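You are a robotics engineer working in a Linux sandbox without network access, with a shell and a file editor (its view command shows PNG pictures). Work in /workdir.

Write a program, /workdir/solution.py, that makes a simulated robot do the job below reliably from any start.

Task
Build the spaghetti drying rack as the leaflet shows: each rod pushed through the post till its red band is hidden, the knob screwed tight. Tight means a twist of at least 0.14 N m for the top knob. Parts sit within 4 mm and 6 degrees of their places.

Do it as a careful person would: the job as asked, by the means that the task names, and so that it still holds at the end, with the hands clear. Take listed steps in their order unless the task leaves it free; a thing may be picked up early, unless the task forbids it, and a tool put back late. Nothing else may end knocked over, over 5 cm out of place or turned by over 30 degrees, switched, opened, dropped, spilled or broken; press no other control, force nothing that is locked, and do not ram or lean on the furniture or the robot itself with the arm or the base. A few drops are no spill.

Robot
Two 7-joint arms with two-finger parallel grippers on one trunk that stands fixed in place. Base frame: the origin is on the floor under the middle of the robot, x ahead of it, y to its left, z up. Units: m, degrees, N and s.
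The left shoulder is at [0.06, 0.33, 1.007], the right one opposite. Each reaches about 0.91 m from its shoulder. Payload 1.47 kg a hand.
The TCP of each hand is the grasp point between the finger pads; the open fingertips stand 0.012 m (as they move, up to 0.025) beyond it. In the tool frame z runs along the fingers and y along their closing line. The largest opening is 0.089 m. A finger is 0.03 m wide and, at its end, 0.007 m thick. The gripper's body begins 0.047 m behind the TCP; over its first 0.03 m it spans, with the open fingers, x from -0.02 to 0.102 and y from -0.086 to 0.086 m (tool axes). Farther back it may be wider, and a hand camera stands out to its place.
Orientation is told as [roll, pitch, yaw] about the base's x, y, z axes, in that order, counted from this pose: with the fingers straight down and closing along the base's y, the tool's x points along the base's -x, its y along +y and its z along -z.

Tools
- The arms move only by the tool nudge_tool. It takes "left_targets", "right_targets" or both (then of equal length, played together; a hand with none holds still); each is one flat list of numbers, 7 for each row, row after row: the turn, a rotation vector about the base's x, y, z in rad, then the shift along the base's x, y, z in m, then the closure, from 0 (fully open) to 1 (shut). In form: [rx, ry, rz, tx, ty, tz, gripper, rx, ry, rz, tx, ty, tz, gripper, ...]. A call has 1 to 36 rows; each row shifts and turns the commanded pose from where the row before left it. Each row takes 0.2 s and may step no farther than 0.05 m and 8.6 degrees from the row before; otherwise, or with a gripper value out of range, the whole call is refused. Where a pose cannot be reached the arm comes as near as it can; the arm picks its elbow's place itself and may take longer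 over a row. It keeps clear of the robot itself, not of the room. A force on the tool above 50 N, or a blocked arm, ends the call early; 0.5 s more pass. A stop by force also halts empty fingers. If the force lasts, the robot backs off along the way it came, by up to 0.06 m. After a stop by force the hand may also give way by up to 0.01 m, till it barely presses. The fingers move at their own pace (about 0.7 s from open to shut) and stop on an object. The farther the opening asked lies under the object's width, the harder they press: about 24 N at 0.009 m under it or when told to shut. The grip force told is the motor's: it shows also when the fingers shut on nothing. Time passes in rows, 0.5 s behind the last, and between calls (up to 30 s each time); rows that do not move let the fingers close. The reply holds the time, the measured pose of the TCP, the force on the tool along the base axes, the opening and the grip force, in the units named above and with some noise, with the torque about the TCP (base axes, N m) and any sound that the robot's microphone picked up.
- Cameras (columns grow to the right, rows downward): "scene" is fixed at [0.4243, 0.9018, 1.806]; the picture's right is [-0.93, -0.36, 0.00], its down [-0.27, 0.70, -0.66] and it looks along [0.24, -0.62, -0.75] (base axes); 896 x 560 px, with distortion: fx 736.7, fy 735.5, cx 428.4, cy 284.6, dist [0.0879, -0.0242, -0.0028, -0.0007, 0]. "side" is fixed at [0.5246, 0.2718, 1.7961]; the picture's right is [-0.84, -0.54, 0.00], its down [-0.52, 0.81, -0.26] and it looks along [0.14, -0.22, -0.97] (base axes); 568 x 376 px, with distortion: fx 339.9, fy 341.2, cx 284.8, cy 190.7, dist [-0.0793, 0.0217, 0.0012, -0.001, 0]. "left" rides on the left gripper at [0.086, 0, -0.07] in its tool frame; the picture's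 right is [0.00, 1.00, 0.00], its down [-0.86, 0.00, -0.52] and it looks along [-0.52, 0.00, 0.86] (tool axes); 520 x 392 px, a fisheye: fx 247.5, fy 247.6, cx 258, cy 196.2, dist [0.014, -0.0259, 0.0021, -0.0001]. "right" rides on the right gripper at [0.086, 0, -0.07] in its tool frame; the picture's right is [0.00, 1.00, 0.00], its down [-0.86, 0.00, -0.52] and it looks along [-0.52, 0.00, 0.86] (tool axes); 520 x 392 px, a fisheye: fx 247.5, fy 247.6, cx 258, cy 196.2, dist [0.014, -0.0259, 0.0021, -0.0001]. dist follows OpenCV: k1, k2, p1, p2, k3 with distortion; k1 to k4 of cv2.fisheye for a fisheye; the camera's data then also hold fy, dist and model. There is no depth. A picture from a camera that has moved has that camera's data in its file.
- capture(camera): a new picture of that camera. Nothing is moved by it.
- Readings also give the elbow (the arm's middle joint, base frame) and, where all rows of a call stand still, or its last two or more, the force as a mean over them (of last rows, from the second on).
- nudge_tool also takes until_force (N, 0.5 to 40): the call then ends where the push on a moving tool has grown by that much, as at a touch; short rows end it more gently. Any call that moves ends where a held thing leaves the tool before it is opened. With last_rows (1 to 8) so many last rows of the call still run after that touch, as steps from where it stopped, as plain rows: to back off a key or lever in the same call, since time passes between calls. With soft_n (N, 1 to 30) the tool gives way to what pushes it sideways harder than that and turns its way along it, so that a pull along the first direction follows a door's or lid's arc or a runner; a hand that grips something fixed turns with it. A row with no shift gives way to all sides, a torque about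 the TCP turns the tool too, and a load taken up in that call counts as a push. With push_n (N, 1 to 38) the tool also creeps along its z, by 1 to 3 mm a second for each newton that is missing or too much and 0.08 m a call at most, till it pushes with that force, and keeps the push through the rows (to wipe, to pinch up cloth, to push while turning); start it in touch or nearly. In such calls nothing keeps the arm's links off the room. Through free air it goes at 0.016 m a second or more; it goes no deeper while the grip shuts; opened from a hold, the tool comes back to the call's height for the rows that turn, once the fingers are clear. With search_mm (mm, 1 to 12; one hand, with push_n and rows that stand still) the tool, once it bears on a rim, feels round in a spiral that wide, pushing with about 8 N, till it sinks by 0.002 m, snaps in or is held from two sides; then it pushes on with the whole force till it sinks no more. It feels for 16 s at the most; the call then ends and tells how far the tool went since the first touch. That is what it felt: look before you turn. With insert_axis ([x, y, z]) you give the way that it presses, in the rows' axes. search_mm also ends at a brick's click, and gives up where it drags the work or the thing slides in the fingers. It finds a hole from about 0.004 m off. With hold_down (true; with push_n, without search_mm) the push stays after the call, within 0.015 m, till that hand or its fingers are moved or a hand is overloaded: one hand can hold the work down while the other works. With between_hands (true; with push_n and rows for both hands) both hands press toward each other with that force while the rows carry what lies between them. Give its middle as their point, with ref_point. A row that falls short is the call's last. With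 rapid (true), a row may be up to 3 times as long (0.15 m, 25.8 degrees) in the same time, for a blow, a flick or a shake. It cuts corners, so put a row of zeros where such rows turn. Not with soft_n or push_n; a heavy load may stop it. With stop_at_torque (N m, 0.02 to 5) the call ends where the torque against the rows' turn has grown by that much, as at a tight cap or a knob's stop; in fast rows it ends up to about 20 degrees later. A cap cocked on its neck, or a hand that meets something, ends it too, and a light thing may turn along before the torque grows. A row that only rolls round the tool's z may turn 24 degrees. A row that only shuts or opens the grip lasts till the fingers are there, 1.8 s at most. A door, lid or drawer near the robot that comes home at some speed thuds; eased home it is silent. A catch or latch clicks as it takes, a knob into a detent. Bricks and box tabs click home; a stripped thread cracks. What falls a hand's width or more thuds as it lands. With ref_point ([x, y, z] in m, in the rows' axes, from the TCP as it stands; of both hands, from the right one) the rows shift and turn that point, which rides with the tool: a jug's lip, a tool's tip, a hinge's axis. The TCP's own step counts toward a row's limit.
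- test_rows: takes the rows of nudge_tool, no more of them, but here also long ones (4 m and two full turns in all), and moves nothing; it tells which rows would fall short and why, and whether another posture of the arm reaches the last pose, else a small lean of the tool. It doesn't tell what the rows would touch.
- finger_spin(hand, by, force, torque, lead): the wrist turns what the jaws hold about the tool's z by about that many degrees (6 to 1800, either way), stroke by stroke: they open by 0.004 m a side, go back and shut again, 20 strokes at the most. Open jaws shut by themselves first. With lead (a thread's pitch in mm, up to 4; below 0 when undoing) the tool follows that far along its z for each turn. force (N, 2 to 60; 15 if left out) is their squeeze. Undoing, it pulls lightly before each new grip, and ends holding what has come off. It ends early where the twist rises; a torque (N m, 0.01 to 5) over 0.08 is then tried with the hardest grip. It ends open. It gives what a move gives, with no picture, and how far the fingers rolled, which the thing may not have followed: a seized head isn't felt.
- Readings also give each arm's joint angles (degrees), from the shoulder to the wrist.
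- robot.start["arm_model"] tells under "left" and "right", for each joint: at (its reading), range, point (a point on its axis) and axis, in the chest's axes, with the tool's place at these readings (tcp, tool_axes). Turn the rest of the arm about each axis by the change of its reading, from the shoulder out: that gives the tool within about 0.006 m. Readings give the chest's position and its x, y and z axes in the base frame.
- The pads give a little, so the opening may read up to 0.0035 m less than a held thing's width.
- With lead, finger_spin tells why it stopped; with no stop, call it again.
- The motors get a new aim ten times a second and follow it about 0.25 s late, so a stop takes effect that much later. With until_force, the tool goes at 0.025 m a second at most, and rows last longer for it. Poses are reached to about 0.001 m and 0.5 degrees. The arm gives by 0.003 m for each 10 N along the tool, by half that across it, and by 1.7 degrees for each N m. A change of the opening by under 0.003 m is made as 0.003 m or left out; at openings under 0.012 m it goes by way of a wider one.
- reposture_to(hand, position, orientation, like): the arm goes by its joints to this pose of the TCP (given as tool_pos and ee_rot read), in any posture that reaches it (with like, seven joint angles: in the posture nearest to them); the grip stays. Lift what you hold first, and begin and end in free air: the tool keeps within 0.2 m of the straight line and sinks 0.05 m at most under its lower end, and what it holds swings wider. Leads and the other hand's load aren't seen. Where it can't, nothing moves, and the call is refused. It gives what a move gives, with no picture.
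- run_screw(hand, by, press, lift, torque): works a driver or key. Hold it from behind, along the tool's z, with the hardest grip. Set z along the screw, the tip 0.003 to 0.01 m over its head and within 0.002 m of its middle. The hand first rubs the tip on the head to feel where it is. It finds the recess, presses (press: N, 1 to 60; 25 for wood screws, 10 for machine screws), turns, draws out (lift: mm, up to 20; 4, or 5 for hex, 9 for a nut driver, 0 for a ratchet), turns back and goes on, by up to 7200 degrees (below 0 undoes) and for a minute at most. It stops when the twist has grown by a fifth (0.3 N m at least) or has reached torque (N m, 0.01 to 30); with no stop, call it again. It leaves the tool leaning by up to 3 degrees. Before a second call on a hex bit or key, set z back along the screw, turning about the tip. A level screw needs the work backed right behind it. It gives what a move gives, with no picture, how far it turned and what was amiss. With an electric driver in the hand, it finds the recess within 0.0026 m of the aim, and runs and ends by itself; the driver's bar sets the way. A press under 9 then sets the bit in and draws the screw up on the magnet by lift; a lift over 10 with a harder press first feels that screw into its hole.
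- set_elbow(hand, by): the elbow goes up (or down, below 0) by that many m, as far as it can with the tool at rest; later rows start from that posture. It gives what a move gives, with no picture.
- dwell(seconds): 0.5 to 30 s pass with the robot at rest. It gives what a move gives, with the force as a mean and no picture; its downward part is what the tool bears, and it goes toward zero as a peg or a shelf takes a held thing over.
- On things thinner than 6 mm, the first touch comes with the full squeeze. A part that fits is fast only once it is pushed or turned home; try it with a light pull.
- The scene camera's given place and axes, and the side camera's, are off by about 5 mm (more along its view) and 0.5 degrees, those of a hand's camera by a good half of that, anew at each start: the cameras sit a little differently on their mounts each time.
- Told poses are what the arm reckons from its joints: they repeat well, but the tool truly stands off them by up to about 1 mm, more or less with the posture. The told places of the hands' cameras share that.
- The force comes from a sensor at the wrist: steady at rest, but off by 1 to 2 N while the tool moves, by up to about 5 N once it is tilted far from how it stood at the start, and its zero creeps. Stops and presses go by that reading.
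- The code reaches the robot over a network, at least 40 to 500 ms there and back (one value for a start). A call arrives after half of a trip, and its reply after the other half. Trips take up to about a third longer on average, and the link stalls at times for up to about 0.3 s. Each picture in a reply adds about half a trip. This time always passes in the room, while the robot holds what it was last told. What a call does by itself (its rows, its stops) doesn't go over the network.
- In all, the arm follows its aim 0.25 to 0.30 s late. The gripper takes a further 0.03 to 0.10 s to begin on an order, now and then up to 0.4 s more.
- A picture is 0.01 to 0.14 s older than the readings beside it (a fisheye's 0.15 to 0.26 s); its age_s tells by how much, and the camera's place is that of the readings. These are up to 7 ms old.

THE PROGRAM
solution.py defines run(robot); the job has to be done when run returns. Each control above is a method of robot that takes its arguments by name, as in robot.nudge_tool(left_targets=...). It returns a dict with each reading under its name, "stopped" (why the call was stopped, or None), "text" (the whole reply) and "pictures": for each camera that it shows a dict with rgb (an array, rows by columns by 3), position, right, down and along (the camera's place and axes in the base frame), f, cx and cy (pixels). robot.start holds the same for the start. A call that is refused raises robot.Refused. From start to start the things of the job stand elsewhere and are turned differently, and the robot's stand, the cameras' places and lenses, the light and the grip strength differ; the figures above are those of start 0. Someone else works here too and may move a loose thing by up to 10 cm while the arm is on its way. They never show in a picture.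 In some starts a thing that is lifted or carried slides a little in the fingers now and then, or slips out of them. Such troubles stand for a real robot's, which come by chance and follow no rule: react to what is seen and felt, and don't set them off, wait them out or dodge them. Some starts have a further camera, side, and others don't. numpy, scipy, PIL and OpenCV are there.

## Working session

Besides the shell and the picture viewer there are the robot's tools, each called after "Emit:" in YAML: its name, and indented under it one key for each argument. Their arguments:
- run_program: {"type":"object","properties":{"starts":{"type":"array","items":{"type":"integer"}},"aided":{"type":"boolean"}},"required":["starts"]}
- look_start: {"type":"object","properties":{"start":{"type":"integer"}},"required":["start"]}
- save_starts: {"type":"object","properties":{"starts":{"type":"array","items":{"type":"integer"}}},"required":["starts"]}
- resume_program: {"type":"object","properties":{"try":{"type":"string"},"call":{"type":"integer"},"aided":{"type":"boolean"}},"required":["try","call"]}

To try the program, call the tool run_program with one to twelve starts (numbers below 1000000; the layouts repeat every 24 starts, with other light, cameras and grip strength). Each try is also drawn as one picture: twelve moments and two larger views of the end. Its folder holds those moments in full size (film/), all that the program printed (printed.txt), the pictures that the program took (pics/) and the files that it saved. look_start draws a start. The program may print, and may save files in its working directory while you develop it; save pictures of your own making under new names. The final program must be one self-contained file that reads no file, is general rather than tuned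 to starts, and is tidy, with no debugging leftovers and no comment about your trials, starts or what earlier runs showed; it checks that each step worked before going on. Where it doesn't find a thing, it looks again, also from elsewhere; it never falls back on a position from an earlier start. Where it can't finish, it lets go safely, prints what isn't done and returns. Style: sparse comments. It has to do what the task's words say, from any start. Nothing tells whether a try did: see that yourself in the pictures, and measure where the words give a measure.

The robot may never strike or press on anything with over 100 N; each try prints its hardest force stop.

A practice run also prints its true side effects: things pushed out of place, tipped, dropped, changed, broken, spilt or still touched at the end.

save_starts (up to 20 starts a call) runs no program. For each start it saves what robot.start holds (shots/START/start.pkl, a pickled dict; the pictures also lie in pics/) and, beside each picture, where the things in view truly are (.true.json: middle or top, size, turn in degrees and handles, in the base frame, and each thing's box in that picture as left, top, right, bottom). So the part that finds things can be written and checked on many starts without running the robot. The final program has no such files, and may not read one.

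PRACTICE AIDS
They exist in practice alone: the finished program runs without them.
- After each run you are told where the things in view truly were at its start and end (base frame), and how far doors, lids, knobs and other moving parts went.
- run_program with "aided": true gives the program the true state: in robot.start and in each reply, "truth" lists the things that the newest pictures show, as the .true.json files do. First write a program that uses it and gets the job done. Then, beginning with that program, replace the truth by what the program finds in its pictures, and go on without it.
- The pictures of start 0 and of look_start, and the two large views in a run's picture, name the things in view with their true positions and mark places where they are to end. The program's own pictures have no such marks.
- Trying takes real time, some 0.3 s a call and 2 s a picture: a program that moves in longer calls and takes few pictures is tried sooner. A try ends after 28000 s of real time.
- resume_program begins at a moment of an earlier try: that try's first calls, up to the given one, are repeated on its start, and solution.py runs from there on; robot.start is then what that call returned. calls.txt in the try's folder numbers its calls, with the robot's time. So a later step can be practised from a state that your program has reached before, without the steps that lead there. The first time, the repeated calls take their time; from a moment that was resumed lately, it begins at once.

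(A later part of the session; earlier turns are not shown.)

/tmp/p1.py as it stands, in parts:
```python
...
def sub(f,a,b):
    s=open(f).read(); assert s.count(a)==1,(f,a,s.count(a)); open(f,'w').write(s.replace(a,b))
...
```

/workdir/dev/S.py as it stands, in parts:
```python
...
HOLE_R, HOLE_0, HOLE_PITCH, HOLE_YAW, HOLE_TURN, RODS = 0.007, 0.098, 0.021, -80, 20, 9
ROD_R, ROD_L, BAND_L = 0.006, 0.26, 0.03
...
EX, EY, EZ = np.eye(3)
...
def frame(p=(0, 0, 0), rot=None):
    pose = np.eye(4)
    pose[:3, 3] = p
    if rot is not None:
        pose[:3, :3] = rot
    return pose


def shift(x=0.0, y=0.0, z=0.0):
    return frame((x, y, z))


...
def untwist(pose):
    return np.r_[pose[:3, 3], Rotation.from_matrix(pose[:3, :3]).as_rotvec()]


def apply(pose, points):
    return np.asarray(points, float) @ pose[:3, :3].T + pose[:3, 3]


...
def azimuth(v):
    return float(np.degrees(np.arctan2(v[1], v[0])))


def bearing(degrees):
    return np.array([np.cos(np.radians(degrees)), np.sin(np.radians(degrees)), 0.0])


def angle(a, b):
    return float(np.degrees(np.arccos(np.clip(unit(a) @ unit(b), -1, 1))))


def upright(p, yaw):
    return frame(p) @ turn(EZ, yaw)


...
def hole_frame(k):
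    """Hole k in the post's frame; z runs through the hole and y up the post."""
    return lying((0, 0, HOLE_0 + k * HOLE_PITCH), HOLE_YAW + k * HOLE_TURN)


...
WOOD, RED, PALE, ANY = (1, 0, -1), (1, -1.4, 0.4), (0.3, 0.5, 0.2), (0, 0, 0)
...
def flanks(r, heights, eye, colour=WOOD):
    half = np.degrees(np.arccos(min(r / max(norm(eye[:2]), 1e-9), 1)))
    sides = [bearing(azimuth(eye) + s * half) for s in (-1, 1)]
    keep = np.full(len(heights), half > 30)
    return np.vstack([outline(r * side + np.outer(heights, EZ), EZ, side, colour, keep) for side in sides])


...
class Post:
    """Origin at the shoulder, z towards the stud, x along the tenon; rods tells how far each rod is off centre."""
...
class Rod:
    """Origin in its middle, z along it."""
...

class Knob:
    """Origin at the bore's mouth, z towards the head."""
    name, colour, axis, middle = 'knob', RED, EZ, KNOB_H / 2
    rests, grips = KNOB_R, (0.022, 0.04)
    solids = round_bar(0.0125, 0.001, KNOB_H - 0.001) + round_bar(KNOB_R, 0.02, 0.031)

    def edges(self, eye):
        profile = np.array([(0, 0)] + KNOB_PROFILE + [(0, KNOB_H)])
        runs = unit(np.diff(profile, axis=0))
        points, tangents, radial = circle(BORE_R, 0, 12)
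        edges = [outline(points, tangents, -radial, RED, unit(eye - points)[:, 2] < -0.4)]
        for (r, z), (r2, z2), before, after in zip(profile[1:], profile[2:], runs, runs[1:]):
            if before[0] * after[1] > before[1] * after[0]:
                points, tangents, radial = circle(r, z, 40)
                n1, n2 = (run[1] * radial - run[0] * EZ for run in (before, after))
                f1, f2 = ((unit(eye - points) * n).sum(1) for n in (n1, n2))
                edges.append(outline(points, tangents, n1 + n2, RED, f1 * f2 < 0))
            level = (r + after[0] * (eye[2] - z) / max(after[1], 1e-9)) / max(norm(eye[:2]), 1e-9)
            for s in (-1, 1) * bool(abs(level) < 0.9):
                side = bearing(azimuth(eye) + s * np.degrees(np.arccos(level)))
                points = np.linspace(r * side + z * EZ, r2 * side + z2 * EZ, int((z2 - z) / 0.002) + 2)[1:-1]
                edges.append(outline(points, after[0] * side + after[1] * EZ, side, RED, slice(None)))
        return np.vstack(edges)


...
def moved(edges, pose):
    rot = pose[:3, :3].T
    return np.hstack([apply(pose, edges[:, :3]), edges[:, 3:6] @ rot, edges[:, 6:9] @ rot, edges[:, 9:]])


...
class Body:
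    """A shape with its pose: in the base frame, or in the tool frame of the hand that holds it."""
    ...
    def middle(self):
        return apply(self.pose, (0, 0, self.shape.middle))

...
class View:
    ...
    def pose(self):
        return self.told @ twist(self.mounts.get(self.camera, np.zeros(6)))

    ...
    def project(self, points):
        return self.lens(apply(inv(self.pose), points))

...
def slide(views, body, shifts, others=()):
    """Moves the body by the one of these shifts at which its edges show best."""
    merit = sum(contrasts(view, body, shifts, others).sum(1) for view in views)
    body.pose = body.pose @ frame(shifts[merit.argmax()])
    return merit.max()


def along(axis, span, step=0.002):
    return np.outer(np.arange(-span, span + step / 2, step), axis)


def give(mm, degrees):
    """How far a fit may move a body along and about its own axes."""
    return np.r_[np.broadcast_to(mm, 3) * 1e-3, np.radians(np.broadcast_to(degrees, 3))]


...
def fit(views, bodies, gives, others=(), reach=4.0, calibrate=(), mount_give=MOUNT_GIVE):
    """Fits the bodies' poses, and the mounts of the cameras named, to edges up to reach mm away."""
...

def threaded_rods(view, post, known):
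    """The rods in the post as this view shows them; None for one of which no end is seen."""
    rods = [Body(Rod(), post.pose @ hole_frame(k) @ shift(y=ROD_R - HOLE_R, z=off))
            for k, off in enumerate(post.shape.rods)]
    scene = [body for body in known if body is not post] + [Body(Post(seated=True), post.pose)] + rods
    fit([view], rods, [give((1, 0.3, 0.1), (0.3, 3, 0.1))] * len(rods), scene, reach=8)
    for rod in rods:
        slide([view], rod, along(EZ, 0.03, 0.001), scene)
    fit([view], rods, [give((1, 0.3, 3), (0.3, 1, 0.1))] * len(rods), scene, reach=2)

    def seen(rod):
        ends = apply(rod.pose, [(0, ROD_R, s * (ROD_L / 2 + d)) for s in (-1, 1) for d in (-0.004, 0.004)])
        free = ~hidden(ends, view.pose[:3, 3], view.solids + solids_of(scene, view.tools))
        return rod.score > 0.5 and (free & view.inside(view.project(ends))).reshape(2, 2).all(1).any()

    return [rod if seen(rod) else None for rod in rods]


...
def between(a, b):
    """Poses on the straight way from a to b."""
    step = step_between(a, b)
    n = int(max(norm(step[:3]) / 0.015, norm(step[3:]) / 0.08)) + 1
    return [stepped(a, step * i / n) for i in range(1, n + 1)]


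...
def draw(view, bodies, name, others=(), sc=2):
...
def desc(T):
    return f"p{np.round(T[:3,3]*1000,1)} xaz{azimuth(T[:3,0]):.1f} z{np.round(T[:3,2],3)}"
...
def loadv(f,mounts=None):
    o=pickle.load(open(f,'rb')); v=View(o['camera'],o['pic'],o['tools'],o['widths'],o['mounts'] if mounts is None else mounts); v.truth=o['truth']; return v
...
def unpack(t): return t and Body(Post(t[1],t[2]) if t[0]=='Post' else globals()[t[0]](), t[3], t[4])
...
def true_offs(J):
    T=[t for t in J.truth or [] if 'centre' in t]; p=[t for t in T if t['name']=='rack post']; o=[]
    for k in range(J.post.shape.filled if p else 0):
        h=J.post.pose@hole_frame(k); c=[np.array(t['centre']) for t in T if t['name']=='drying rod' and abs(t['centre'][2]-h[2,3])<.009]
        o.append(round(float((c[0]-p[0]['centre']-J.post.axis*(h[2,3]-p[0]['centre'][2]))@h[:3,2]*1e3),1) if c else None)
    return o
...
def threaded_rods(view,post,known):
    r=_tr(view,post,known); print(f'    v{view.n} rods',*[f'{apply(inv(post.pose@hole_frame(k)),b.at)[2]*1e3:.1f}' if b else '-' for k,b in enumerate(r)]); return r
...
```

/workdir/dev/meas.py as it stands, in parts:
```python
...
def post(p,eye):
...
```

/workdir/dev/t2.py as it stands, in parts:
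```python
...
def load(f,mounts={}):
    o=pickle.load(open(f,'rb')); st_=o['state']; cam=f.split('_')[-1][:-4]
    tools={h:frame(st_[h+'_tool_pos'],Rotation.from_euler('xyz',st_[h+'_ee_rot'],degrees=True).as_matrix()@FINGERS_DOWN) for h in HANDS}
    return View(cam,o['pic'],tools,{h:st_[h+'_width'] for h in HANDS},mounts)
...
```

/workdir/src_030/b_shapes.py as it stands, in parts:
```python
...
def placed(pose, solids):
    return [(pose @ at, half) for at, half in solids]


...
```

```bash
cd /workdir && sed 's/, /,/g' runs/032_start139/log.txt | cut -c1-230
```

```text
  repose left True [95,-25,-70,117,-24,72,-145] [37,-51,-36,151,-41,34,18]
45 -0.31 3 direct [-17,41,21,142,4,-58,-16] True True False [[-18,41,29,71,-137,-64,86]] 4.1
45 -0.31 3 pitch  True True True [[-2,2,5,139,3,1,-3],[4,-13,7,114,11,56,-23],[9,2,0,99,34,67,-76],[5,8,0,111,66,63,-109]] 9.4
45 -0.31 3 home  True True True [[16,-32,-11,143,-15,34,14],[113,-46,-90,116,11,36,-76]] 7.0
  [call 30 nudge_tool t76.3]  ['right hand out of reach,approached as far as the arm can: row 11 (row 11: joint 7 at its end (1 is at the shoulder); short by 0.006 m and 2.0 degrees)'] [147,-94,-44,96,92,-86,-175]
45 -0.31 3 outward  True False False [[0,-6,21,125,139,-36,-110],[111,-30,-75,96,136,-72,-141],[147,-94,-44,96,92,-86,-175]] 9.5
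  [call 31 nudge_tool t77.5]  ['right hand out of reach,approached as far as the arm can: row 2 (row 2: joint 6,7 at its end (1 is at the shoulder); short by 0.023 m and 0.0 degrees)'] [155,-92,-35,89,88,-95,-175]
45 -0.15 3 direct [25,26,-4,125,-150,30,165] True True True [[-62,84,103,113,-49,49,-36]] 5.9
45 -0.15 3 pitch  True True True [[30,7,-14,129,-43,10,54],[28,-13,-14,114,4,55,-18],[32,2,-24,99,35,68,-76],[27,9,-24,111,69,66,-110]] 9.5
45 -0.15 3 home  True True True [[44,-23,-15,134,-34,41,49],[114,-62,-86,116,-16,38,-58]] 7.1
45 -0.15 3 outward  True True True [[37,-15,-4,137,-51,43,86],[48,-19,-18,122,-22,56,38],[113,-51,-89,116,3,36,-71]] 8.8
45 -0.31 -15 direct [19,23,-12,131,-148,32,168] False True False [[-21,42,35,71,-142,-62,88]] 6.4
45 -0.31 -15 pitch  True True True [[25,2,-25,134,-49,12,61],[46,-15,-30,114,-2,55,-14],[52,3,-44,98,37,68,-77],[44,11,-42,110,72,69,-111]] 10.0
45 -0.31 -15 home  True True True [[38,-37,-30,142,-36,40,29],[115,-66,-84,115,-24,40,-52]] 7.2
45 -0.31 -15 outward  True True True [[27,-28,-20,149,-56,32,69],[46,-33,-33,128,-28,58,24],[114,-63,-85,116,-19,38,-55]] 8.8
-135 -0.31 3 direct [-69,52,65,134,-164,38,119] True True False [[-26,46,46,69,-152,-60,94]] 3.9
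-135 -0.31 3 pitch  True True True [[-79,13,76,134,-55,8,42],[-89,35,120,112,-34,62,9],[-62,50,104,99,-30,65,-34],[-64,72,98,114,-33,42,-46]] 9.7
-135 -0.31 3 home  True True True [[-130,42,142,140,-45,45,36],[-64,74,99,114,-36,43,-44]] 7.4
-135 -0.31 3 outward  True True True [[-121,39,135,147,-73,49,79],[-109,46,133,126,-47,69,38],[-62,83,103,113,-47,49,-37]] 8.8
  [call 126 nudge_tool t319.6]  ['right hand out of reach,approached as far as the arm can: row 5 (row 5: joint 3,5,7 at its end (1 is at the shoulder); short by 0.02 m and 8.0 degrees)'] [-154,-16,174,125,-176,19,176]
-135 -0.15 3 direct [-136,-28,158,124,-153,26,175] False False False [[-154,-16,174,125,-176,19,176]] 1.7
-135 -0.15 3 pitch  True True True [[-108,-38,107,102,-125,-35,154],[-128,-30,109,71,-135,-79,137],[-166,-49,149,26,-122,-96,114],[-167,-38,157,77,-105,-79,72]] 9.4
-135 -0.15 3 home  True True True [[-107,29,142,132,-49,50,59],[-63,79,100,113,-42,46,-41]] 7.1
-135 -0.15 3 outward  True True True [[-113,17,149,136,-58,49,91],[-105,25,140,120,-34,61,47],[-64,74,98,114,-35,43,-45]] 8.8
  [call 156 nudge_tool t390.0]  ['right hand out of reach,approached as far as the arm can: row 6 (row 6: joint 3,5,7 at its end (1 is at the shoulder); short by 0.023 m and 7.0 degrees)'] [-168,-12,175,131,-176,20,176]
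-135 -0.31 -15 direct [-147,-25,154,130,-150,28,175] False False False [[-168,-12,175,131,-176,20,176]] 2.0
-135 -0.31 -15 pitch  True True False [[-114,-45,92,111,-111,-40,145],[-126,-36,96,72,-124,-84,132],[-166,-49,149,26,-122,-96,113],[-162,-41,149,75,-101,-83,71]] 10.6
-135 -0.31 -15 home  True True True [[-128,43,140,140,-48,47,38],[-64,76,99,114,-38,44,-43]] 7.3
-135 -0.31 -15 outward  True True True [[-138,31,148,148,-64,38,75],[-122,38,139,127,-37,62,30],[-64,74,98,114,-35,42,-45]] 8.9
end
real 412
```

```bash
cd /workdir && cat > /tmp/e4.py <<'EOF'
exec(open('/tmp/p1.py').read())
sub('src/b_shapes.py','''class Knob:
''','''class Fan:
    """The flanks of the rods in the post, in the post's frame."""
    colour, solids = WOOD, []

    def __init__(self, count):
        self.frames = [hole_frame(k) @ shift(y=ROD_R - HOLE_R) for k in range(count)]

    def edges(self, eye):
        heights = np.outer((-1, 1), np.linspace(0.03, 0.1, 10)).ravel()
        return np.vstack([moved(flanks(ROD_R, heights, apply(inv(pose), eye)), pose) for pose in self.frames])


class Knob:
''')
between('src/d_find.py','def threaded_rods(','    def seen(rod):','''def threaded_rods(view, post, known):
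    """Moves the post to where its rods meet, and gives them as this view shows them; None if no end is seen."""
    fan = Body(Fan(post.shape.filled), post.pose)
    for reach in (8, 4):
        fit([view], [fan], [give((3, 3, 0.2), (0.3, 0.3, 3))], known, reach)
    if fan.score > 0.5:
        post.pose = fan.pose
    rods = [Body(Rod(), post.pose @ pose @ shift(z=off)) for pose, off in zip(fan.shape.frames, post.shape.rods)]
    scene = [body for body in known if body is not post] + [Body(Post(seated=True), post.pose)] + rods
    fit([view], rods, [give((1, 0.3, 0.1), (0.3, 3, 0.1))] * len(rods), scene, reach=5)
    for rod in rods:
        slide([view], rod, along(EZ, 0.06, 0.001), scene)
    fit([view], rods, [give((1, 0.3, 3), (0.3, 1, 0.1))] * len(rods), scene, reach=2)

''')
EOF
python3 /tmp/e4.py && sh dev/mk.sh dev/empty.py && cd dev && cat > z9.py <<'EOF'
from S import *
import S,glob,re,sys,ast
class Fake(Job):
    def __init__(s): s.loose=[]
    def tools(s): return s._t
def sets(run):
    L=open(run+'/log.txt').read().split('\n'); st=None; vs=[]; out=[]
    for l in L:
        m=re.match(r'STEP centring the rods up to rod \d ([\d.]+)',l)
        if m: st=f"{run}/s{float(m[1]):.0f}.pkl"; vs=[]
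        m=re.match(r'    v(\d+) rods',l)
        if m: vs.append(int(m[1]))
        m=re.match(r'  offs \[(.*)\] true (\[.*\])',l)
        if m: out.append((st,vs[-3:],np.array(m[1].split(),float),ast.literal_eval(m[2]))); vs=[]
    return out
E=[];O=[]
runs=sorted(glob.glob('../runs/029_*')+glob.glob('../runs/030_*'))
if len(sys.argv)>2: runs=[r for r in runs if r[-3:] in sys.argv[2:]]
for run in runs:
    for st,ns_,old,true in sets(run):
        if len(ns_)<3 or None in true: continue
        St=pickle.load(open(st,'rb')); J=Fake(); J.base,J.post,J.knob=[unpack(t) for t in St['rack']]; J.built=[b for b in (J.base,J.post,J.knob) if b]
        views=[loadv(f'{run}/v{n:03d}.pkl') for n in ns_]
        T={t['name']:t for t in views[0].truth if 'centre' in t}
        d=(np.array(T['lower foot']['centre'])-J.base.at)*(1,1,0) if 'lower foot' in T else 0*EX
        if norm(d)>0.006:
            for b in J.built: b.pose=frame(d)@b.pose
        J.post.pose=frame(float(sys.argv[1])*1e-3*bearing(np.random.rand()*360))@J.post.pose
        J.post.shape=Post([0.0]*J.post.shape.filled,True)
        found=[[] for _ in J.post.shape.rods]
        try:
            for v in views:
                S._fr(J,[v],4)
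                for k,rod in enumerate(S._tr(v,J.post,J.bodies)):
                    found[k]+=[apply(inv(J.post.pose@hole_frame(k)),rod.at)[2]*1e3] if rod else []
        except Failed: print(run[-3:],ns_,'lost'); continue
        new=np.array([np.median(f) if f else np.nan for f in found]); e=new-true; o=old-true
        E+=list(e);O+=list(o)
        if not abs(e).max()<1.5: print(run[-3:],ns_,'old',np.round(abs(o).max(),1),'new',np.round(e,1),np.round(found[int(np.argmax(np.nan_to_num(abs(e),nan=99)))],1),flush=True)
E=np.array(E);O=np.array(O); print(len(E),'nan',np.isnan(E).sum(),'new',np.nanpercentile(abs(E),[50,90,99,100]),'old',np.percentile(abs(O),[50,90,99,100]))
EOF
time python3 z9.py 0 & python3 z9.py 4 > /tmp/z9b.txt; wait; cat /tmp/z9b.txt
```

```text
121 [164, 165, 166] old 2.3 new [-1.6 -2.3 -2.1 -1.3 -1.3 -1.3 -0.2 -0.3  0.3] [ 0.4 -1.3 -1.3]
124 [159, 160, 161] old 2.6 new [0.3 0.7 1.  2.1 2.1 2.5 2.6 2.1 0.6] [0.4 1.  0.8]
125 [128, 129, 130] old 1.8 new [-0.4 -1.1 -1.8 -1.1 -1.4 -0.9 -1.4 -0.2  0.9] [-3.  -3.2 -3.4]
125 [188, 189, 190] old 1.7 new [-0.1 -0.3 -1.1 -1.6 -0.9 -0.9 -1.7 -0.8 -0.6] [-0.9 -0.2 -1.2]
125 [192, 193, 194] old 1.9 new [-0.6 -0.8 -1.3 -1.6 -1.1 -1.3 -1.6 -1.  -0. ] [-0.5 -0.2 -0.9]
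126 [137, 138, 139] old 2.0 new [ 0.6  0.4  0.6  0.1 -1.  -0.5 -1.2 -1.8 -2. ] [-0.2  0.9 -0.5]
127 [142, 143, 144] old 1.9 new [-0.7 -0.9 -1.1 -1.3 -1.8 -1.8 -0.8 -0.7 -0.2] [-0.5 -0.7 -0.1]
127 [163, 164, 165] old 3.0 new [ 1.2 -0.6 -1.1 -1.9 -3.1 -2.4 -2.6 -2.8 -1.4] [-1.6 -1.4 -0.7]
131 [125, 126, 127] old 1.5 new [ 0.  -0.8 -1.5 -1.4 -1.  -0.6 -0.5 -0.6  0. ] [1.3 1.1 1.7]
132 [363, 364, 365] old 2.3 new [-1.  -0.8 -0.1  0.5  0.7  2.1  1.4  1.9  2.3] [ 3.   4.2 10.8]
132 [367, 368, 369] old 1.6 new [-0.8 -0.4  0.3  0.7  0.8  2.3  1.   1.8  0.7] [1.9 2.  1.5]
134 [150, 151, 152] old 1.8 new [ 0.6  0.5  0.1 -0.1 -0.8 -1.1 -1.  -1.6 -0.8] [ 0.  -0.4  0.1]
135 [178, 179, 180] old 2.0 new [-0.7 -1.4 -2.  -1.8 -2.4 -1.4 -1.6 -1.6  0.3] [-1.8 -2.9 -2.1]
135 [182, 183, 184] old 2.1 new [-0.8 -1.3 -1.7 -1.2 -1.  -0.3 -0.3 -0.4 -0.4] [-0.5 -1.7 -2.5]
136 [218, 219, 220] old 5.3 new [-5.1 -4.  -3.4 -2.4  0.1  1.1  1.5  2.5  3.6] [-5.1 -5.3 -4.6]
136 [226, 227, 228] old 2.9 new [-4.5 -4.4 -3.5 -2.3 -0.   0.8  1.8  3.7  3.3] [-1.  -0.3 -0.3]
136 [236, 237, 238] old 3.6 new [-3.7 -2.  -1.3 -0.9  1.8  1.8  1.2  2.8  1. ] [-5.6 -3.9 -4.4]
136 [240, 241, 242] old 2.2 new [-4.9 -4.4 -3.7 -2.5 -0.6 -0.2  1.1  2.2  2.6] [-5.6 -6.4 -4.9]
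139 [138, 139, 140] old 36.1 new [-0.  -0.   0.1  0.8  0.4  0.4  0.7 -2.1] [37.2 38.9 -5.9]
139 [167, 168, 169] old 39.5 new [-0.  -0.4 -0.  -0.9 -1.  -0.8 -1.6 -1.8] [38.4 37.7 29.8]
139 [222, 223, 224] old 2.1 new [-0.7  0.   0.1  0.4  0.1  0.4  0.6 -1.5  0. ] [20.  18.  18.7]
139 [264, 265, 266] old 1.7 new [-0.6 -1.2 -0.5 -0.6 -1.7 -1.8 -0.8 -0.1 -0.1] [ 0.   0.4 -0.1]
140 [226, 227, 228] old 1.7 new [ 1.4  1.3  1.6  1.7  1.1  0.   1.   0.2 -0.7] [1.2 1.8 1.7]
142 [144, 145, 146] old 2.5 new [ 1.3  0.4 -0.5 -1.  -0.9 -1.9 -2.3 -2.3 -2.5] [-1.4 -2.8 -2.4]
142 [149, 150, 151] old 3.4 new [ 0.1 -0.6 -1.2 -0.6 -2.5 -2.  -3.8 -3.  -2.7] [-3.1 -3.4 -1.7]
142 [153, 154, 155] old 2.8 new [ 0.6 -0.4 -1.2 -1.6 -2.7 -2.6 -3.  -3.6 -2.9] [-1.7 -1.9  0.1]
143 [155, 156, 157] old 2.9 new [ 1.2 -0.7 -0.2 -1.9 -1.  -1.6 -2.8 -1.6 -2.9] [-2.2 -2.3 -2.3]
143 [159, 160, 161] old 2.5 new [ 1.2 -0.7 -0.5 -1.7 -0.8 -1.4 -2.5 -1.5 -2.3] [-0.8 -2.4 -1.8]
658 nan 0 new [0.5622 1.7754 3.7428 5.0726] old [ 0.6    2.    17.075 39.5  ]
120 [163, 164, 165] old 1.0 new [ 2.8  2.5  1.4  0.6  0.6 -0.5 -1.4 -0.7 -1.5] [2.8 2.8 3.3]
120 [188, 189, 190] old 1.0 new [-0.8 -0.9 -1.4 -2.7 -1.9 -1.7 -1.9 -0.7 -1. ] [-1.7 -1.8 -1.3]
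121 [164, 165, 166] old 2.3 new [-3.2 -4.3 -4.5 -4.2 -3.9 -2.9 -1.5 -0.7  0.1] [-3.3 -3.1 -3.1]
122 [132, 133, 134] old 0.9 new [-2.  -1.1 -1.2  0.   0.4  1.2  0.7  2.2  1.3] [-0.2 -0.9 -0.1]
122 [155, 156, 157] old 1.0 new [ 2.8  3.5  3.1  3.3  2.7  1.   0.6 -0.6 -2.7] [2.2 4.2 3.6]
123 [126, 127, 128] old 1.1 new [ 2.7  2.3  1.8 -0.2  0.1 -0.2 -1.3 -1.4] [3.6 2.7 2.3]
123 [145, 146, 147] old 0.8 new [-1.8 -1.7 -1.6 -0.3 -0.3  0.2  1.   1.2  1.1] [-2.4 -1.9 -1.9]
123 [170, 171, 172] old 0.6 new [ 0.9 -0.3 -1.6 -1.9 -3.1 -3.1 -2.9 -1.9 -2. ] [-3.2 -3.4 -2.5]
124 [134, 135, 136] old 1.1 new [0.1 0.6 1.6 2.3 2.3 1.9 1.4 0.6 0.6] [1.3 1.  0.7]
125 [128, 129, 130] old 1.8 new [ 0.5 -0.8 -1.9 -1.6 -2.1 -1.9 -2.3 -1.2 -0.6] [-2.1 -2.2 -2.9]
125 [132, 133, 134] old 1.2 new [-1.9 -1.8 -0.5  0.1  0.5  1.   0.6  1.8  1.7] [-2.1 -1.9 -2.3]
125 [192, 193, 194] old 1.9 new [ 1.5  0.3 -0.8 -1.9 -2.3 -2.9 -3.7 -2.6 -1.4] [-2.6 -2.2 -2.8]
126 [137, 138, 139] old 2.0 new [ 2.5  2.1  2.3  1.7 -0.3  0.  -1.1 -2.  -2.6] [-0.8  0.9 -1.1]
126 [162, 163, 164] old 0.9 new [ 0.  -0.9 -2.1 -2.7 -2.5 -2.2 -1.9 -1.8 -1.6] [-1.8 -1.8 -0.9]
127 [142, 143, 144] old 1.9 new [ 0.1 -0.7 -1.7 -2.7 -3.3 -3.5 -1.8 -1.4 -0.4] [-2.2 -2.2 -1.7]
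127 [163, 164, 165] old 3.0 new [ nan -4.5 -5.3 -6.2 -6.8 -5.4 -4.5 -3.2 -0.7] []
128 [137, 138, 139] old 1.0 new [-3.1 -1.9 -1.4 -1.4 -0.9 -0.2  0.2  0.9  1.1] [-2.6 -3.2 -3.1]
128 [176, 177, 178] old 1.3 new [ 2.   0.5 -1.1 -2.6 -2.6 -3.2 -1.4 -2.7 -1.4] [-3.5 -3.  -3.1]
129 [158, 159, 160] old 1.3 new [-1.9 -0.5 -0.6  0.9  1.7  1.7  1.9  1.5  1.3] [1.5 1.6 1.4]
130 [123, 124, 125] old 1.4 new [-0.9  0.9  1.   1.8  1.5  1.6  1.1  0.2 -0. ] [0.6 0.5 0.6]
130 [144, 145, 146] old 0.7 new [-3.7 -3.6 -3.8 -3.5 -2.9 -1.3 -0.3  1.4  2.7] [-4.1 -3.6 -3.8]
131 [144, 145, 146] old 1.1 new [ 2.8  1.5  0.5 -1.  -1.6 -2.7 -2.8 -3.  -2.9] [-2.8 -2.6 -2.7]
132 [142, 143, 144] old 1.3 new [ 2.4  1.3  1.6  0.9  0.1  0.4 -0.2  0.5  0.2] [2.3 2.3 2.9]
132 [363, 364, 365] old 2.3 new [-3.  -1.5 -0.5  1.   1.5  3.3  2.4  3.5  4.9] [ 6.8  4.6 10.3]
132 [367, 368, 369] old 1.6 new [-1.7 -1.2 -1.2 -0.5 -0.7  0.6 -0.4  0.5 -0.2] [-1.6 -1.6 -1.2]
133 [132, 133, 134] old 0.9 new [-0.8 -1.1 -1.8 -1.  -1.2 -0.8 -0.6 -0.   0.3] [-1.8 -1.7 -2.6]
133 [167, 168, 169] old 1.1 new [ 3.1  3.7  3.1  3.4  1.8  1.3  0.2 -1.7 -3.2] [1.7 3.4 2.8]
134 [150, 151, 152] old 1.8 new [ 1.2 -0.  -1.2 -2.1 -3.2 -3.6 -3.5 -3.6 -2.2] [-2.  -2.6 -2. ]
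135 [133, 134, 135] old 0.6 new [0.2 0.9 0.7 0.9 0.9 1.6 0.7 0.5 0.6] [0.8 0.5 1.1]
135 [178, 179, 180] old 2.0 new [-2.3 -3.4 -4.1 -3.5 -3.3 -2.3 -2.1 -1.8  0.5] [-3.3 -4.4 -4.1]
135 [182, 183, 184] old 2.1 new [-3.5 -3.3 -2.9 -1.7 -1.1  0.3  0.6  0.7  1.6] [-2.2 -3.5 -3.5]
136 [199, 200, 201] old 1.2 new [-1.1  0.1  1.1  2.   2.4  3.   2.3  2.1  0. ] [2.5 2.8 3.6]
136 [218, 219, 220] old 5.3 new [-1.7 -0.1  0.9  1.9  3.9  4.4  4.   3.1  3.6] [2.2 3.1 3.1]
136 [226, 227, 228] old 2.9 new [-6.9 -7.6 -7.4 -6.2  nan  nan  nan  nan  nan] []
136 [236, 237, 238] old 3.6 new [-3.   nan  nan  3.2  5.   5.3  5.2  4.3  1.7] []
136 [240, 241, 242] old 2.2 new [-7.8 -6.   nan  nan  nan  nan  4.8  5.9  6.5] []
136 [252, 253, 254] old 1.1 new [-0.4 -0.1  0.3  1.2  2.2  1.6  2.1  0.9  0.6] [0.8 0.5 1.1]
137 [186, 187, 188] old 0.7 new [-1.8 -0.1  0.5  2.2  2.1  2.2  2.8  2.6  1.2] [2.2 2.  2.2]
138 [146, 147, 148] old 0.6 new [-0.4 -1.1 -1.3 -2.2 -2.  -1.1 -1.3 -0.7  0. ] [-2.2 -2.3 -2.1]
138 [199, 200, 201] old 1.2 new [-1.4 -0.1  0.2  0.2  1.   1.4  1.8  0.2  0.9] [2.7 2.4 1.5]
139 [138, 139, 140] old 36.1 new [ 1.6  2.   2.   2.3  1.5  1.1  1.  -2.1] [0.5 1.6 1.3]
139 [142, 143, 144] old 33.9 new [1.2 1.5 1.6 2.  1.4 1.5 1.4 0.6] [1.  0.9 1.2]
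139 [146, 147, 148] old 29.9 new [0.1 1.  1.1 1.8 1.7 1.4 1.1 0.4] [0.8 1.4 0.5]
139 [157, 158, 159] old 0.4 new [ 0.6 -0.4 -1.  -1.3 -1.6 -1.5 -1.3 -0.4] [-2.6 -2.7 -2.2]
139 [161, 162, 163] old 7.3 new [-2.6 -1.8 -0.6  0.3  1.6  1.2  1.1 -0.2] [-1.9 -1.6 -1.7]
139 [167, 168, 169] old 39.5 new [-0.6 -0.5  0.6 -0.  -0.1 -0.4 -1.  -1.6] [39.3 37.9 32.7]
139 [194, 195, 196] old 35.2 new [ 0.8  0.6 -0.2 -1.3 -1.6 -1.  -1.3 -1.3 -0.1] [5.5 5.9 5.4]
139 [203, 204, 205] old 35.9 new [-2.9 -2.1 -1.7 -1.2 -1.3  0.2  0.  -0.3  1.6] [-2.5 -1.9 -1.9]
139 [211, 212, 213] old 3.5 new [ 0.8  0.8  0.  -0.6 -1.6 -1.5 -1.9 -1.3 -0.3] [-1.6 -1.4 -1.1]
139 [218, 219, 220] old 1.3 new [-2.9 -1.6 -1.4 -0.4  0.1  1.1  0.9 -0.4  1.3] [-2.1 -1.8 -1.9]
139 [222, 223, 224] old 2.1 new [ 0.7  0.9  0.8  0.2 -0.5 -0.3 -0.1 -2.9 -0.6] [17.  17.3 17.3]
139 [226, 227, 228] old 0.8 new [-3.3 -2.2 -1.9 -0.7 -0.7  0.9  0.6  0.8  1.3] [-2.5 -2.3 -2.2]
139 [264, 265, 266] old 1.7 new [ 1.5  0.8  1.2  0.5 -1.  -1.8 -1.2 -1.  -0.7] [ 0.3 -0.1 -0. ]
140 [205, 206, 207] old 0.8 new [ 0.7 -0.3 -0.6 -1.6 -1.1 -1.3 -1.3 -0.6 -0.2] [-1.  -0.7 -0.6]
141 [135, 136, 137] old 0.8 new [0.2 1.  1.7 2.9 2.4 2.5 2.  1.3 0.3] [1.8 1.9 2.1]
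141 [156, 157, 158] old 0.9 new [-0.1  1.8  2.3  3.8  3.4  3.3  3.7  2.6  0.8] [2.4 2.9 3.2]
142 [123, 124, 125] old 0.9 new [-1.6 -1.8 -1.7 -0.7 -0.8  0.2 -0.1  0.5  0.3] [-2.6 -2.6 -2.2]
142 [144, 145, 146] old 2.5 new [ 1.5  1.3  1.3  1.1  0.6 -0.5 -1.  -1.6 -1.9] [-1.3 -1.8 -2. ]
142 [149, 150, 151] old 3.4 new [ 4.4  3.9  2.2  1.2 -1.6 -2.8 -6.1 -7.1 -7.9] [-5.7 -4.3 -5.3]
142 [153, 154, 155] old 2.8 new [-1.8 -2.6 -3.3 -2.8 -3.2 -2.4 -2.  -2.7 -2.4] [-2.  -2.7 -2.5]
143 [132, 133, 134] old 1.4 new [-3.  -3.1 -3.1 -2.9 -0.9 -0.7  0.3  1.   1.4] [-3.9 -3.2 -4.4]
143 [155, 156, 157] old 2.9 new [ 4.6  1.8  0.7 -1.1 -1.3 -3.  -4.3 -3.8 -5.5] [-3.2 -4.9 -5.3]
658 nan 12 new [1.2054 3.2465 6.6921 7.8895] old [ 0.6    2.    17.075 39.5  ]
real	3m38.872s
user	3m37.517s
sys	0m0.109s
```

```bash
cd /workdir && cat > /tmp/e5.py <<'EOF'
exec(open('/tmp/p1.py').read())
between('src/b_shapes.py','class Fan:','    def edges(self, eye):\n        heights = np.outer','''class Fan:
    """The rods in the post, without their ends, in the post's frame."""
    colour = WOOD

    def __init__(self, count):
        self.frames = [hole_frame(k) @ shift(y=ROD_R - HOLE_R) for k in range(count)]
        self.solids = Post(seated=True).solids + [solid for pose in self.frames for solid in placed(pose, Rod.solids)]

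''')
between('src/d_find.py','    fan = Body(Fan(','    fit([view], rods, [give((1, 0.3, 0.1)','''    fan, others = Body(Fan(post.shape.filled), post.pose), [body for body in known if body is not post]
    for reach in (8, 4):
        fit([view], [fan], [give((3, 3, 0.2), (0.3, 0.3, 3))], others, reach)
    if fan.score > 0.5:
        post.pose = fan.pose
    rods = [Body(Rod(), post.pose @ pose @ shift(z=off)) for pose, off in zip(fan.shape.frames, post.shape.rods)]
    scene = others + [Body(Post(seated=True), post.pose)] + rods
''')
EOF
python3 /tmp/e5.py && sh dev/mk.sh dev/empty.py && cd dev && (python3 z9.py 0 > /tmp/z9a.txt & python3 z9.py 4 > /tmp/z9b.txt; wait; tail -n 22 /tmp/z9a.txt; echo; tail -n 22 /tmp/z9b.txt)
```

```text
124 [159, 160, 161] old 2.6 new [0.2 0.4 1.  2.  2.2 2.9 3.  2.2 0.9] [0.7 1.2 1.7]
125 [192, 193, 194] old 1.9 new [-0.3 -0.2 -0.3 -0.9 -0.6 -0.5 -1.6 -1.  -0.6] [-0.5 -0.6 -0.3]
126 [137, 138, 139] old 2.0 new [ 0.3 -0.2  0.3  0.1 -0.6 -0.4 -0.9 -1.7 -1.8] [ 0.  -0.3  0.1]
127 [142, 143, 144] old 1.9 new [-0.2 -0.7 -0.9 -1.6 -2.1 -2.3 -1.1 -0.8 -0.1] [-1.  -1.  -0.5]
127 [163, 164, 165] old 3.0 new [ 0.9 -0.5 -0.6 -0.9 -1.9 -1.4 -2.1 -2.2 -1. ] [0.  0.3 0.8]
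128 [176, 177, 178] old 1.3 new [-0.9 -0.6  0.5  1.2  2.6  2.6  2.6  2.5  1.8] [2.2 1.7 2.3]
129 [158, 159, 160] old 1.3 new [ 0.4  0.2 -1.1 -0.9 -0.8 -1.6 -1.5 -1.5 -1.1] [-1.3 -1.4 -1.4]
133 [167, 168, 169] old 1.1 new [-1.9 -1.1 -0.7  1.2  1.   2.   2.7  1.8  1.7] [2.9 3.5 2.7]
134 [150, 151, 152] old 1.8 new [ 1.1  0.7  0.2  0.1 -0.8 -1.3 -1.  -1.8 -0.7] [-0.2 -0.2  0.2]
136 [218, 219, 220] old 5.3 new [-0.5  0.2  0.8  0.8  1.8  1.9  2.   0.   1.4] [ 1.1 -0.6  0.6]
136 [226, 227, 228] old 2.9 new [-0.6 -0.4  0.2 -0.5  1.7  0.9  0.6  0.5 -0.1] [ 0.   0.5 -0.3]
136 [240, 241, 242] old 2.2 new [ 0.8  0.5  0.9  0.9  1.6 -0.2 -0.7  0.6 -0.1] [ 0.6  0.3 -0.3]
139 [167, 168, 169] old 39.5 new [-0.4  0.1  1.6  1.  -0.3 -0.8 -2.3 -1.3] [3.3 3.7]
139 [264, 265, 266] old 1.7 new [ 0.  -0.7 -0.4 -0.7 -2.  -2.2 -1.6 -0.8 -0.9] [-0.4 -1.   1.3]
140 [226, 227, 228] old 1.7 new [ 1.8  0.9  0.9  0.4  0.4 -0.8 -0.  -0.4 -0.5] [1.1 0.9 0.3]
142 [144, 145, 146] old 2.5 new [ 0.3  0.3  0.2 -0.2 -0.2 -1.3 -1.8 -1.4 -1.5] [-0.4 -1.4 -0.9]
142 [149, 150, 151] old 3.4 new [-0.   0.5  0.6  1.  -0.4 -0.3 -2.  -2.1 -2.4] [ 0.2 -0.3  0.4]
142 [153, 154, 155] old 2.8 new [ 0.2  0.3  0.4  0.6 -0.9 -0.7 -2.  -2.  -2.6] [ 0.1 -0.2  1.8]
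143 [155, 156, 157] old 2.9 new [ 1.9  0.5  1.2  0.   0.7  0.4 -0.7  0.3 -0.3] [1.3 1.  0.9]
143 [159, 160, 161] old 2.5 new [ 1.   0.1  0.8 -0.2  0.7 -0.1 -0.9 -0.2 -1.8] [0.9 0.5 0.8]
658 nan 0 new [0.4245 1.1904 2.4962 2.9984] old [ 0.6    2.    17.075 39.5  ]

127 [142, 143, 144] old 1.9 new [-0.4 -0.9 -1.1 -1.6 -2.  -2.2 -1.  -0.8 -0.1] [-0.9 -1.  -0.6]
127 [163, 164, 165] old 3.0 new [ 2.1  0.7  0.4 -0.3 -1.7 -1.1 -2.  -2.3 -0.9] [0.1 0.2 1. ]
128 [176, 177, 178] old 1.3 new [-1.8 -1.3  0.1  0.5  2.4  2.6  4.2  2.8  2.8] [2.9 1.7 3.3]
129 [158, 159, 160] old 1.3 new [ 0.6  0.4 -1.  -0.7 -0.7 -1.5 -1.5 -1.5 -1. ] [-1.  -1.4 -1.1]
130 [123, 124, 125] old 1.4 new [ 1.7  1.8  1.2  1.3  0.6  0.4  0.  -0.3 -0.8] [0.4 0.3 0.4]
131 [144, 145, 146] old 1.1 new [ 1.5  0.8  0.5  0.  -0.4 -0.6 -0.9 -0.8 -1.1] [1.5 1.5 1.8]
132 [142, 143, 144] old 1.3 new [-0.9 -1.7 -1.  -0.8 -0.9  0.2 -0.1  1.   0.2] [-1.8 -1.7 -1.4]
133 [167, 168, 169] old 1.1 new [-2.5 -1.3 -1.1  1.1  0.8  2.   2.7  1.8  1.5] [2.9 3.7 2.7]
134 [150, 151, 152] old 1.8 new [-0.  -0.6 -0.9 -0.9 -1.5 -1.7 -1.2 -1.8 -0.5] [-0.2 -0.2  0.1]
136 [218, 219, 220] old 5.3 new [-0.6  0.2  1.   0.8  2.   1.9  2.   0.1  1.4] [ 1.  -0.5  0.6]
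136 [240, 241, 242] old 2.2 new [ 1.   0.5  1.   0.8  1.6 -0.1 -0.7  0.6 -0.2] [ 0.6  0.3 -0.3]
139 [138, 139, 140] old 36.1 new [ 1.   1.   0.7  0.8  0.5  0.3  0.8 -1.9] [37.4 39.2 -6.1]
139 [167, 168, 169] old 39.5 new [-0.5 -0.2  1.4  1.1  0.4 -0.8 -2.1 -1.2] [3.8 3.5]
139 [222, 223, 224] old 2.1 new [-1.  -0.6 -0.5 -0.3 -0.5 -0.   0.1 -1.5 -0.3] [18.6 18.8 18.7]
139 [264, 265, 266] old 1.7 new [-0.8 -1.6 -1.3 -1.4 -2.4 -2.5 -1.7 -1.1 -1. ] [-0.7 -1.1  1.1]
142 [123, 124, 125] old 0.9 new [-0.6 -1.6 -2.3 -1.7 -1.9 -1.  -1.7 -0.9 -0.9] [-1.5 -1.5 -1.2]
142 [144, 145, 146] old 2.5 new [ 1.3  1.2  1.1  0.6  0.2 -1.  -1.7 -1.2 -0.6] [-0.3 -1.2 -0.8]
142 [149, 150, 151] old 3.4 new [ 0.9  1.2  1.2  1.5 -0.1 -0.1 -2.  -2.  -2.5] [ 1.4 -0.3  0.1]
142 [153, 154, 155] old 2.8 new [-0.2 -0.2 -0.1  0.4 -1.1 -0.8 -2.  -2.  -2.7] [ 0.  -0.2  1.5]
143 [132, 133, 134] old 1.4 new [ 2.   1.  -0.2 -1.2 -0.9 -1.6 -0.9 -0.8 -0.6] [2.  1.9 1.7]
143 [159, 160, 161] old 2.5 new [ 1.5  0.6  1.4  0.1  0.8  0.2 -0.8 -0.2 -1.6] [1.3 0.6 1. ]
658 nan 0 new [0.5802 1.5065 2.6098 4.2437] old [ 0.6    2.    17.075 39.5  ]
```

```bash
cd /workdir/dev && python3 - <<'EOF'
s=open('z9.py').read()
s=s.replace("        found=[[] for _ in J.post.shape.rods]\n","""        found=[[] for _ in J.post.shape.rods]
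        if os.environ.get('PLUMB'): J.post.pose=upright(J.post.at+(J.post.middle-J.post.at)*(1,1,0),azimuth(J.post.pose[:3,0]))
        class K: pass
        k_=K(); k_.truth=views[-1].truth; k_.post=Body(J.post.shape,upright(J.post.at,azimuth(J.post.pose[:3,0]))); t2=true_offs(k_)
        if None not in t2: true=t2
        tl=T['rack post'].get('tilt') if 'rack post' in T else None
""").replace("print(run[-3:],ns_,'old'","print(run[-3:],ns_,tl,round(angle(J.post.axis,EZ),1),'old'")
open('z10.py','w').write(s)
EOF
(python3 z10.py 0 > /tmp/z9a.txt & PLUMB=1 python3 z10.py 0 > /tmp/z9b.txt; wait; tail -n 16 /tmp/z9a.txt; echo; tail -n 16 /tmp/z9b.txt)
```

```text
124 [159, 160, 161] 0 0.5 old 2.0 new [0.1 0.4 1.  1.8 1.7 2.1 1.9 1.2 0.1] [0.  0.6 0.2]
127 [142, 143, 144] 0 0.3 old 1.5 new [-0.3 -0.8 -0.9 -1.4 -1.8 -1.9 -0.9 -0.7 -0.3] [-1.  -1.  -0.5]
128 [176, 177, 178] 0 0.8 old 1.7 new [-1.2 -0.7  0.5  1.   2.2  1.8  1.3  0.9  0.1] [2.2 1.7 2.3]
133 [167, 168, 169] 0 0.4 old 0.9 new [-1.9 -1.1 -0.7  1.3  1.1  2.2  2.9  2.   1.9] [2.9 3.5 2.7]
139 [167, 168, 169] 0 0.8 old 38.3 new [-0.9  0.1  0.7  1.2 -0.5 -1.1 -2.3 -0.1] [3.3 3.7]
139 [264, 265, 266] 0 0.2 old 1.3 new [ 0.1 -0.8 -0.4 -0.5 -1.5 -1.3 -0.6  0.3 -0. ] [-0.5 -0.6  1.3]
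140 [226, 227, 228] 0 0.4 old 1.7 new [ 1.9  0.9  0.9  0.4  0.4 -0.8 -0.  -0.3 -0.3] [1.1 0.9 0.3]
143 [155, 156, 157] 0 0.6 old 2.3 new [2.  0.4 1.2 0.2 1.1 1.  0.1 1.1 0.3] [1.3 1.  0.9]
658 nan 0 new [0.3808 1.0577 1.9544 2.9347] old [ 0.5    1.5   17.189 38.3  ]

124 [159, 160, 161] 0 0.5 old 2.0 new [0.2 0.3 0.8 1.8 1.6 2.1 1.8 1.1 0.1] [-0.2  0.6  0.2]
127 [142, 143, 144] 0 0.2 old 1.5 new [-0.1 -0.5 -0.8 -1.2 -1.7 -1.8 -0.8 -0.7 -0.3] [-1.  -0.9 -0.5]
128 [176, 177, 178] 0 0.9 old 1.7 new [ 0.7 -0.6 -1.  -1.8 -0.6 -1.2  0.8 -1.  -1.8] [-0.8 -1.4 -1.6]
133 [167, 168, 169] 0 0.4 old 0.9 new [-1.9 -1.1 -0.8  1.5  1.1  2.   2.9  2.   2. ] [2.9 3.5 2.6]
134 [150, 151, 152] 0 0.9 old 1.1 new [0.7 1.6 2.2 2.5 2.2 1.6 1.4 0.3 0.9] [1.1 1.7 1.2]
136 [240, 241, 242] 0 0.1 old 1.9 new [ 0.3 -0.6 -0.4 -0.3  0.2 -1.4 -1.8  0.7 -0.1] [3.7 1.8 1.7]
139 [138, 139, 140] 0 0.0 old 36.2 new [ 0.1  0.4  0.   0.4  0.2  0.1  0.4 -2.2] [37.2 38.6 -6. ]
139 [167, 168, 169] 0 0.8 old 38.3 new [-0.7  0.1  0.8  1.3 -0.4 -1.1 -2.2 -0.1] [3.5 3.7]
139 [222, 223, 224] 0 0.2 old 2.1 new [ 0.2  0.7  0.7  0.5 -0.1 -0.   0.  -2.6 -0.4] [19.7 17.5 17.6]
140 [226, 227, 228] 0 0.3 old 1.7 new [ 1.8  0.9  0.5  0.   0.1 -1.1 -0.2 -0.4 -0.3] [0.8 0.9 0.3]
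143 [155, 156, 157] 0 0.5 old 2.3 new [ 1.2  0.1  1.1 -0.1  0.9  0.  -0.6 -0.2 -1.7] [-2.   0.2 -1.7]
658 nan 0 new [0.3939 1.0453 2.1198 2.8945] old [ 0.5    1.5   17.189 38.3  ]
```

```bash
cd /workdir/dev && cat > z11.py <<'EOF'
import sys; sys.argv=['',0,'x']
exec(open('z9.py').read().split('E=[];O=[]')[0])
ims=[]
for run,first in (('../runs/030_start133',167),):
  for st,ns_,old,true in sets(run):
    if ns_[0]!=first: continue
    St=pickle.load(open(st,'rb')); J=Fake(); J.base,J.post,J.knob=[unpack(t) for t in St['rack']]; J.built=[b for b in (J.base,J.post,J.knob) if b]
    for n in ns_[:2]:
        v=loadv(f'{run}/v{n:03d}.pkl'); S._fr(J,[v],4); print('rack',J.base.score,J.post.score,desc(J.post.pose)); r=S._tr(v,J.post,J.bodies); print(desc(J.post.pose),[np.round(untwist(inv(J.post.pose@hole_frame(k))@b.pose)[[0,2,4]]*(1e3,1e3,57),1).tolist() for k,b in enumerate(r) if b])
        print([t for t in v.truth if t['name']=='rack post'][0]['centre'])
        c=(v.project(J.post.middle[None]+0.05*EZ)[0]*3).astype(int); fan=Body(Fan(9),J.post.pose)
        ims.append(draw(v,[fan],None,[J.knob],sc=3)[max(c[1]-450,0):,:][:900,c[0]-420:c[0]+420])
cv2.imwrite('v/a.png',np.hstack([i[:min(len(x) for x in ims)] for i in ims]))
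EOF
python3 z11.py
```

```text
rack 0.956205277393002 0.5602601571565882 p[617.7 194.2 766.9] xaz-178.2 z[-0.003 -0.     1.   ]
p[619.6 197.2 766.8] xaz-178.0 z[-0.005 -0.003  1.   ] [[0.7, -1.4, 2.2], [2.7, -1.6, 1.7], [2.8, 0.0, 2.3], [2.8, 2.3, 2.1], [0.5, 1.3, 0.9], [-0.4, 1.3, 0.1], [1.2, 2.9, 0.8], [0.2, 4.3, -0.1], [-0.6, 2.9, -0.3]]
[0.616, 0.195, 0.903]
rack 0.8561292104740105 0.38319323377840675 p[619.9 197.1 766.8] xaz-178.2 z[-0.005 -0.003  1.   ]
p[619.5 197.6 766.8] xaz-178.0 z[-0.005 -0.005  1.   ] [[2.3, -2.0, 1.2], [2.7, -1.6, 1.8], [0.4, -0.8, 1.0], [2.9, 1.6, 2.2], [0.7, 1.0, 1.1], [-0.2, 1.0, 0.3], [1.1, 3.5, 0.8], [0.2, 2.4, -0.1], [-0.6, 2.7, -0.4]]
[0.616, 0.195, 0.903]
```

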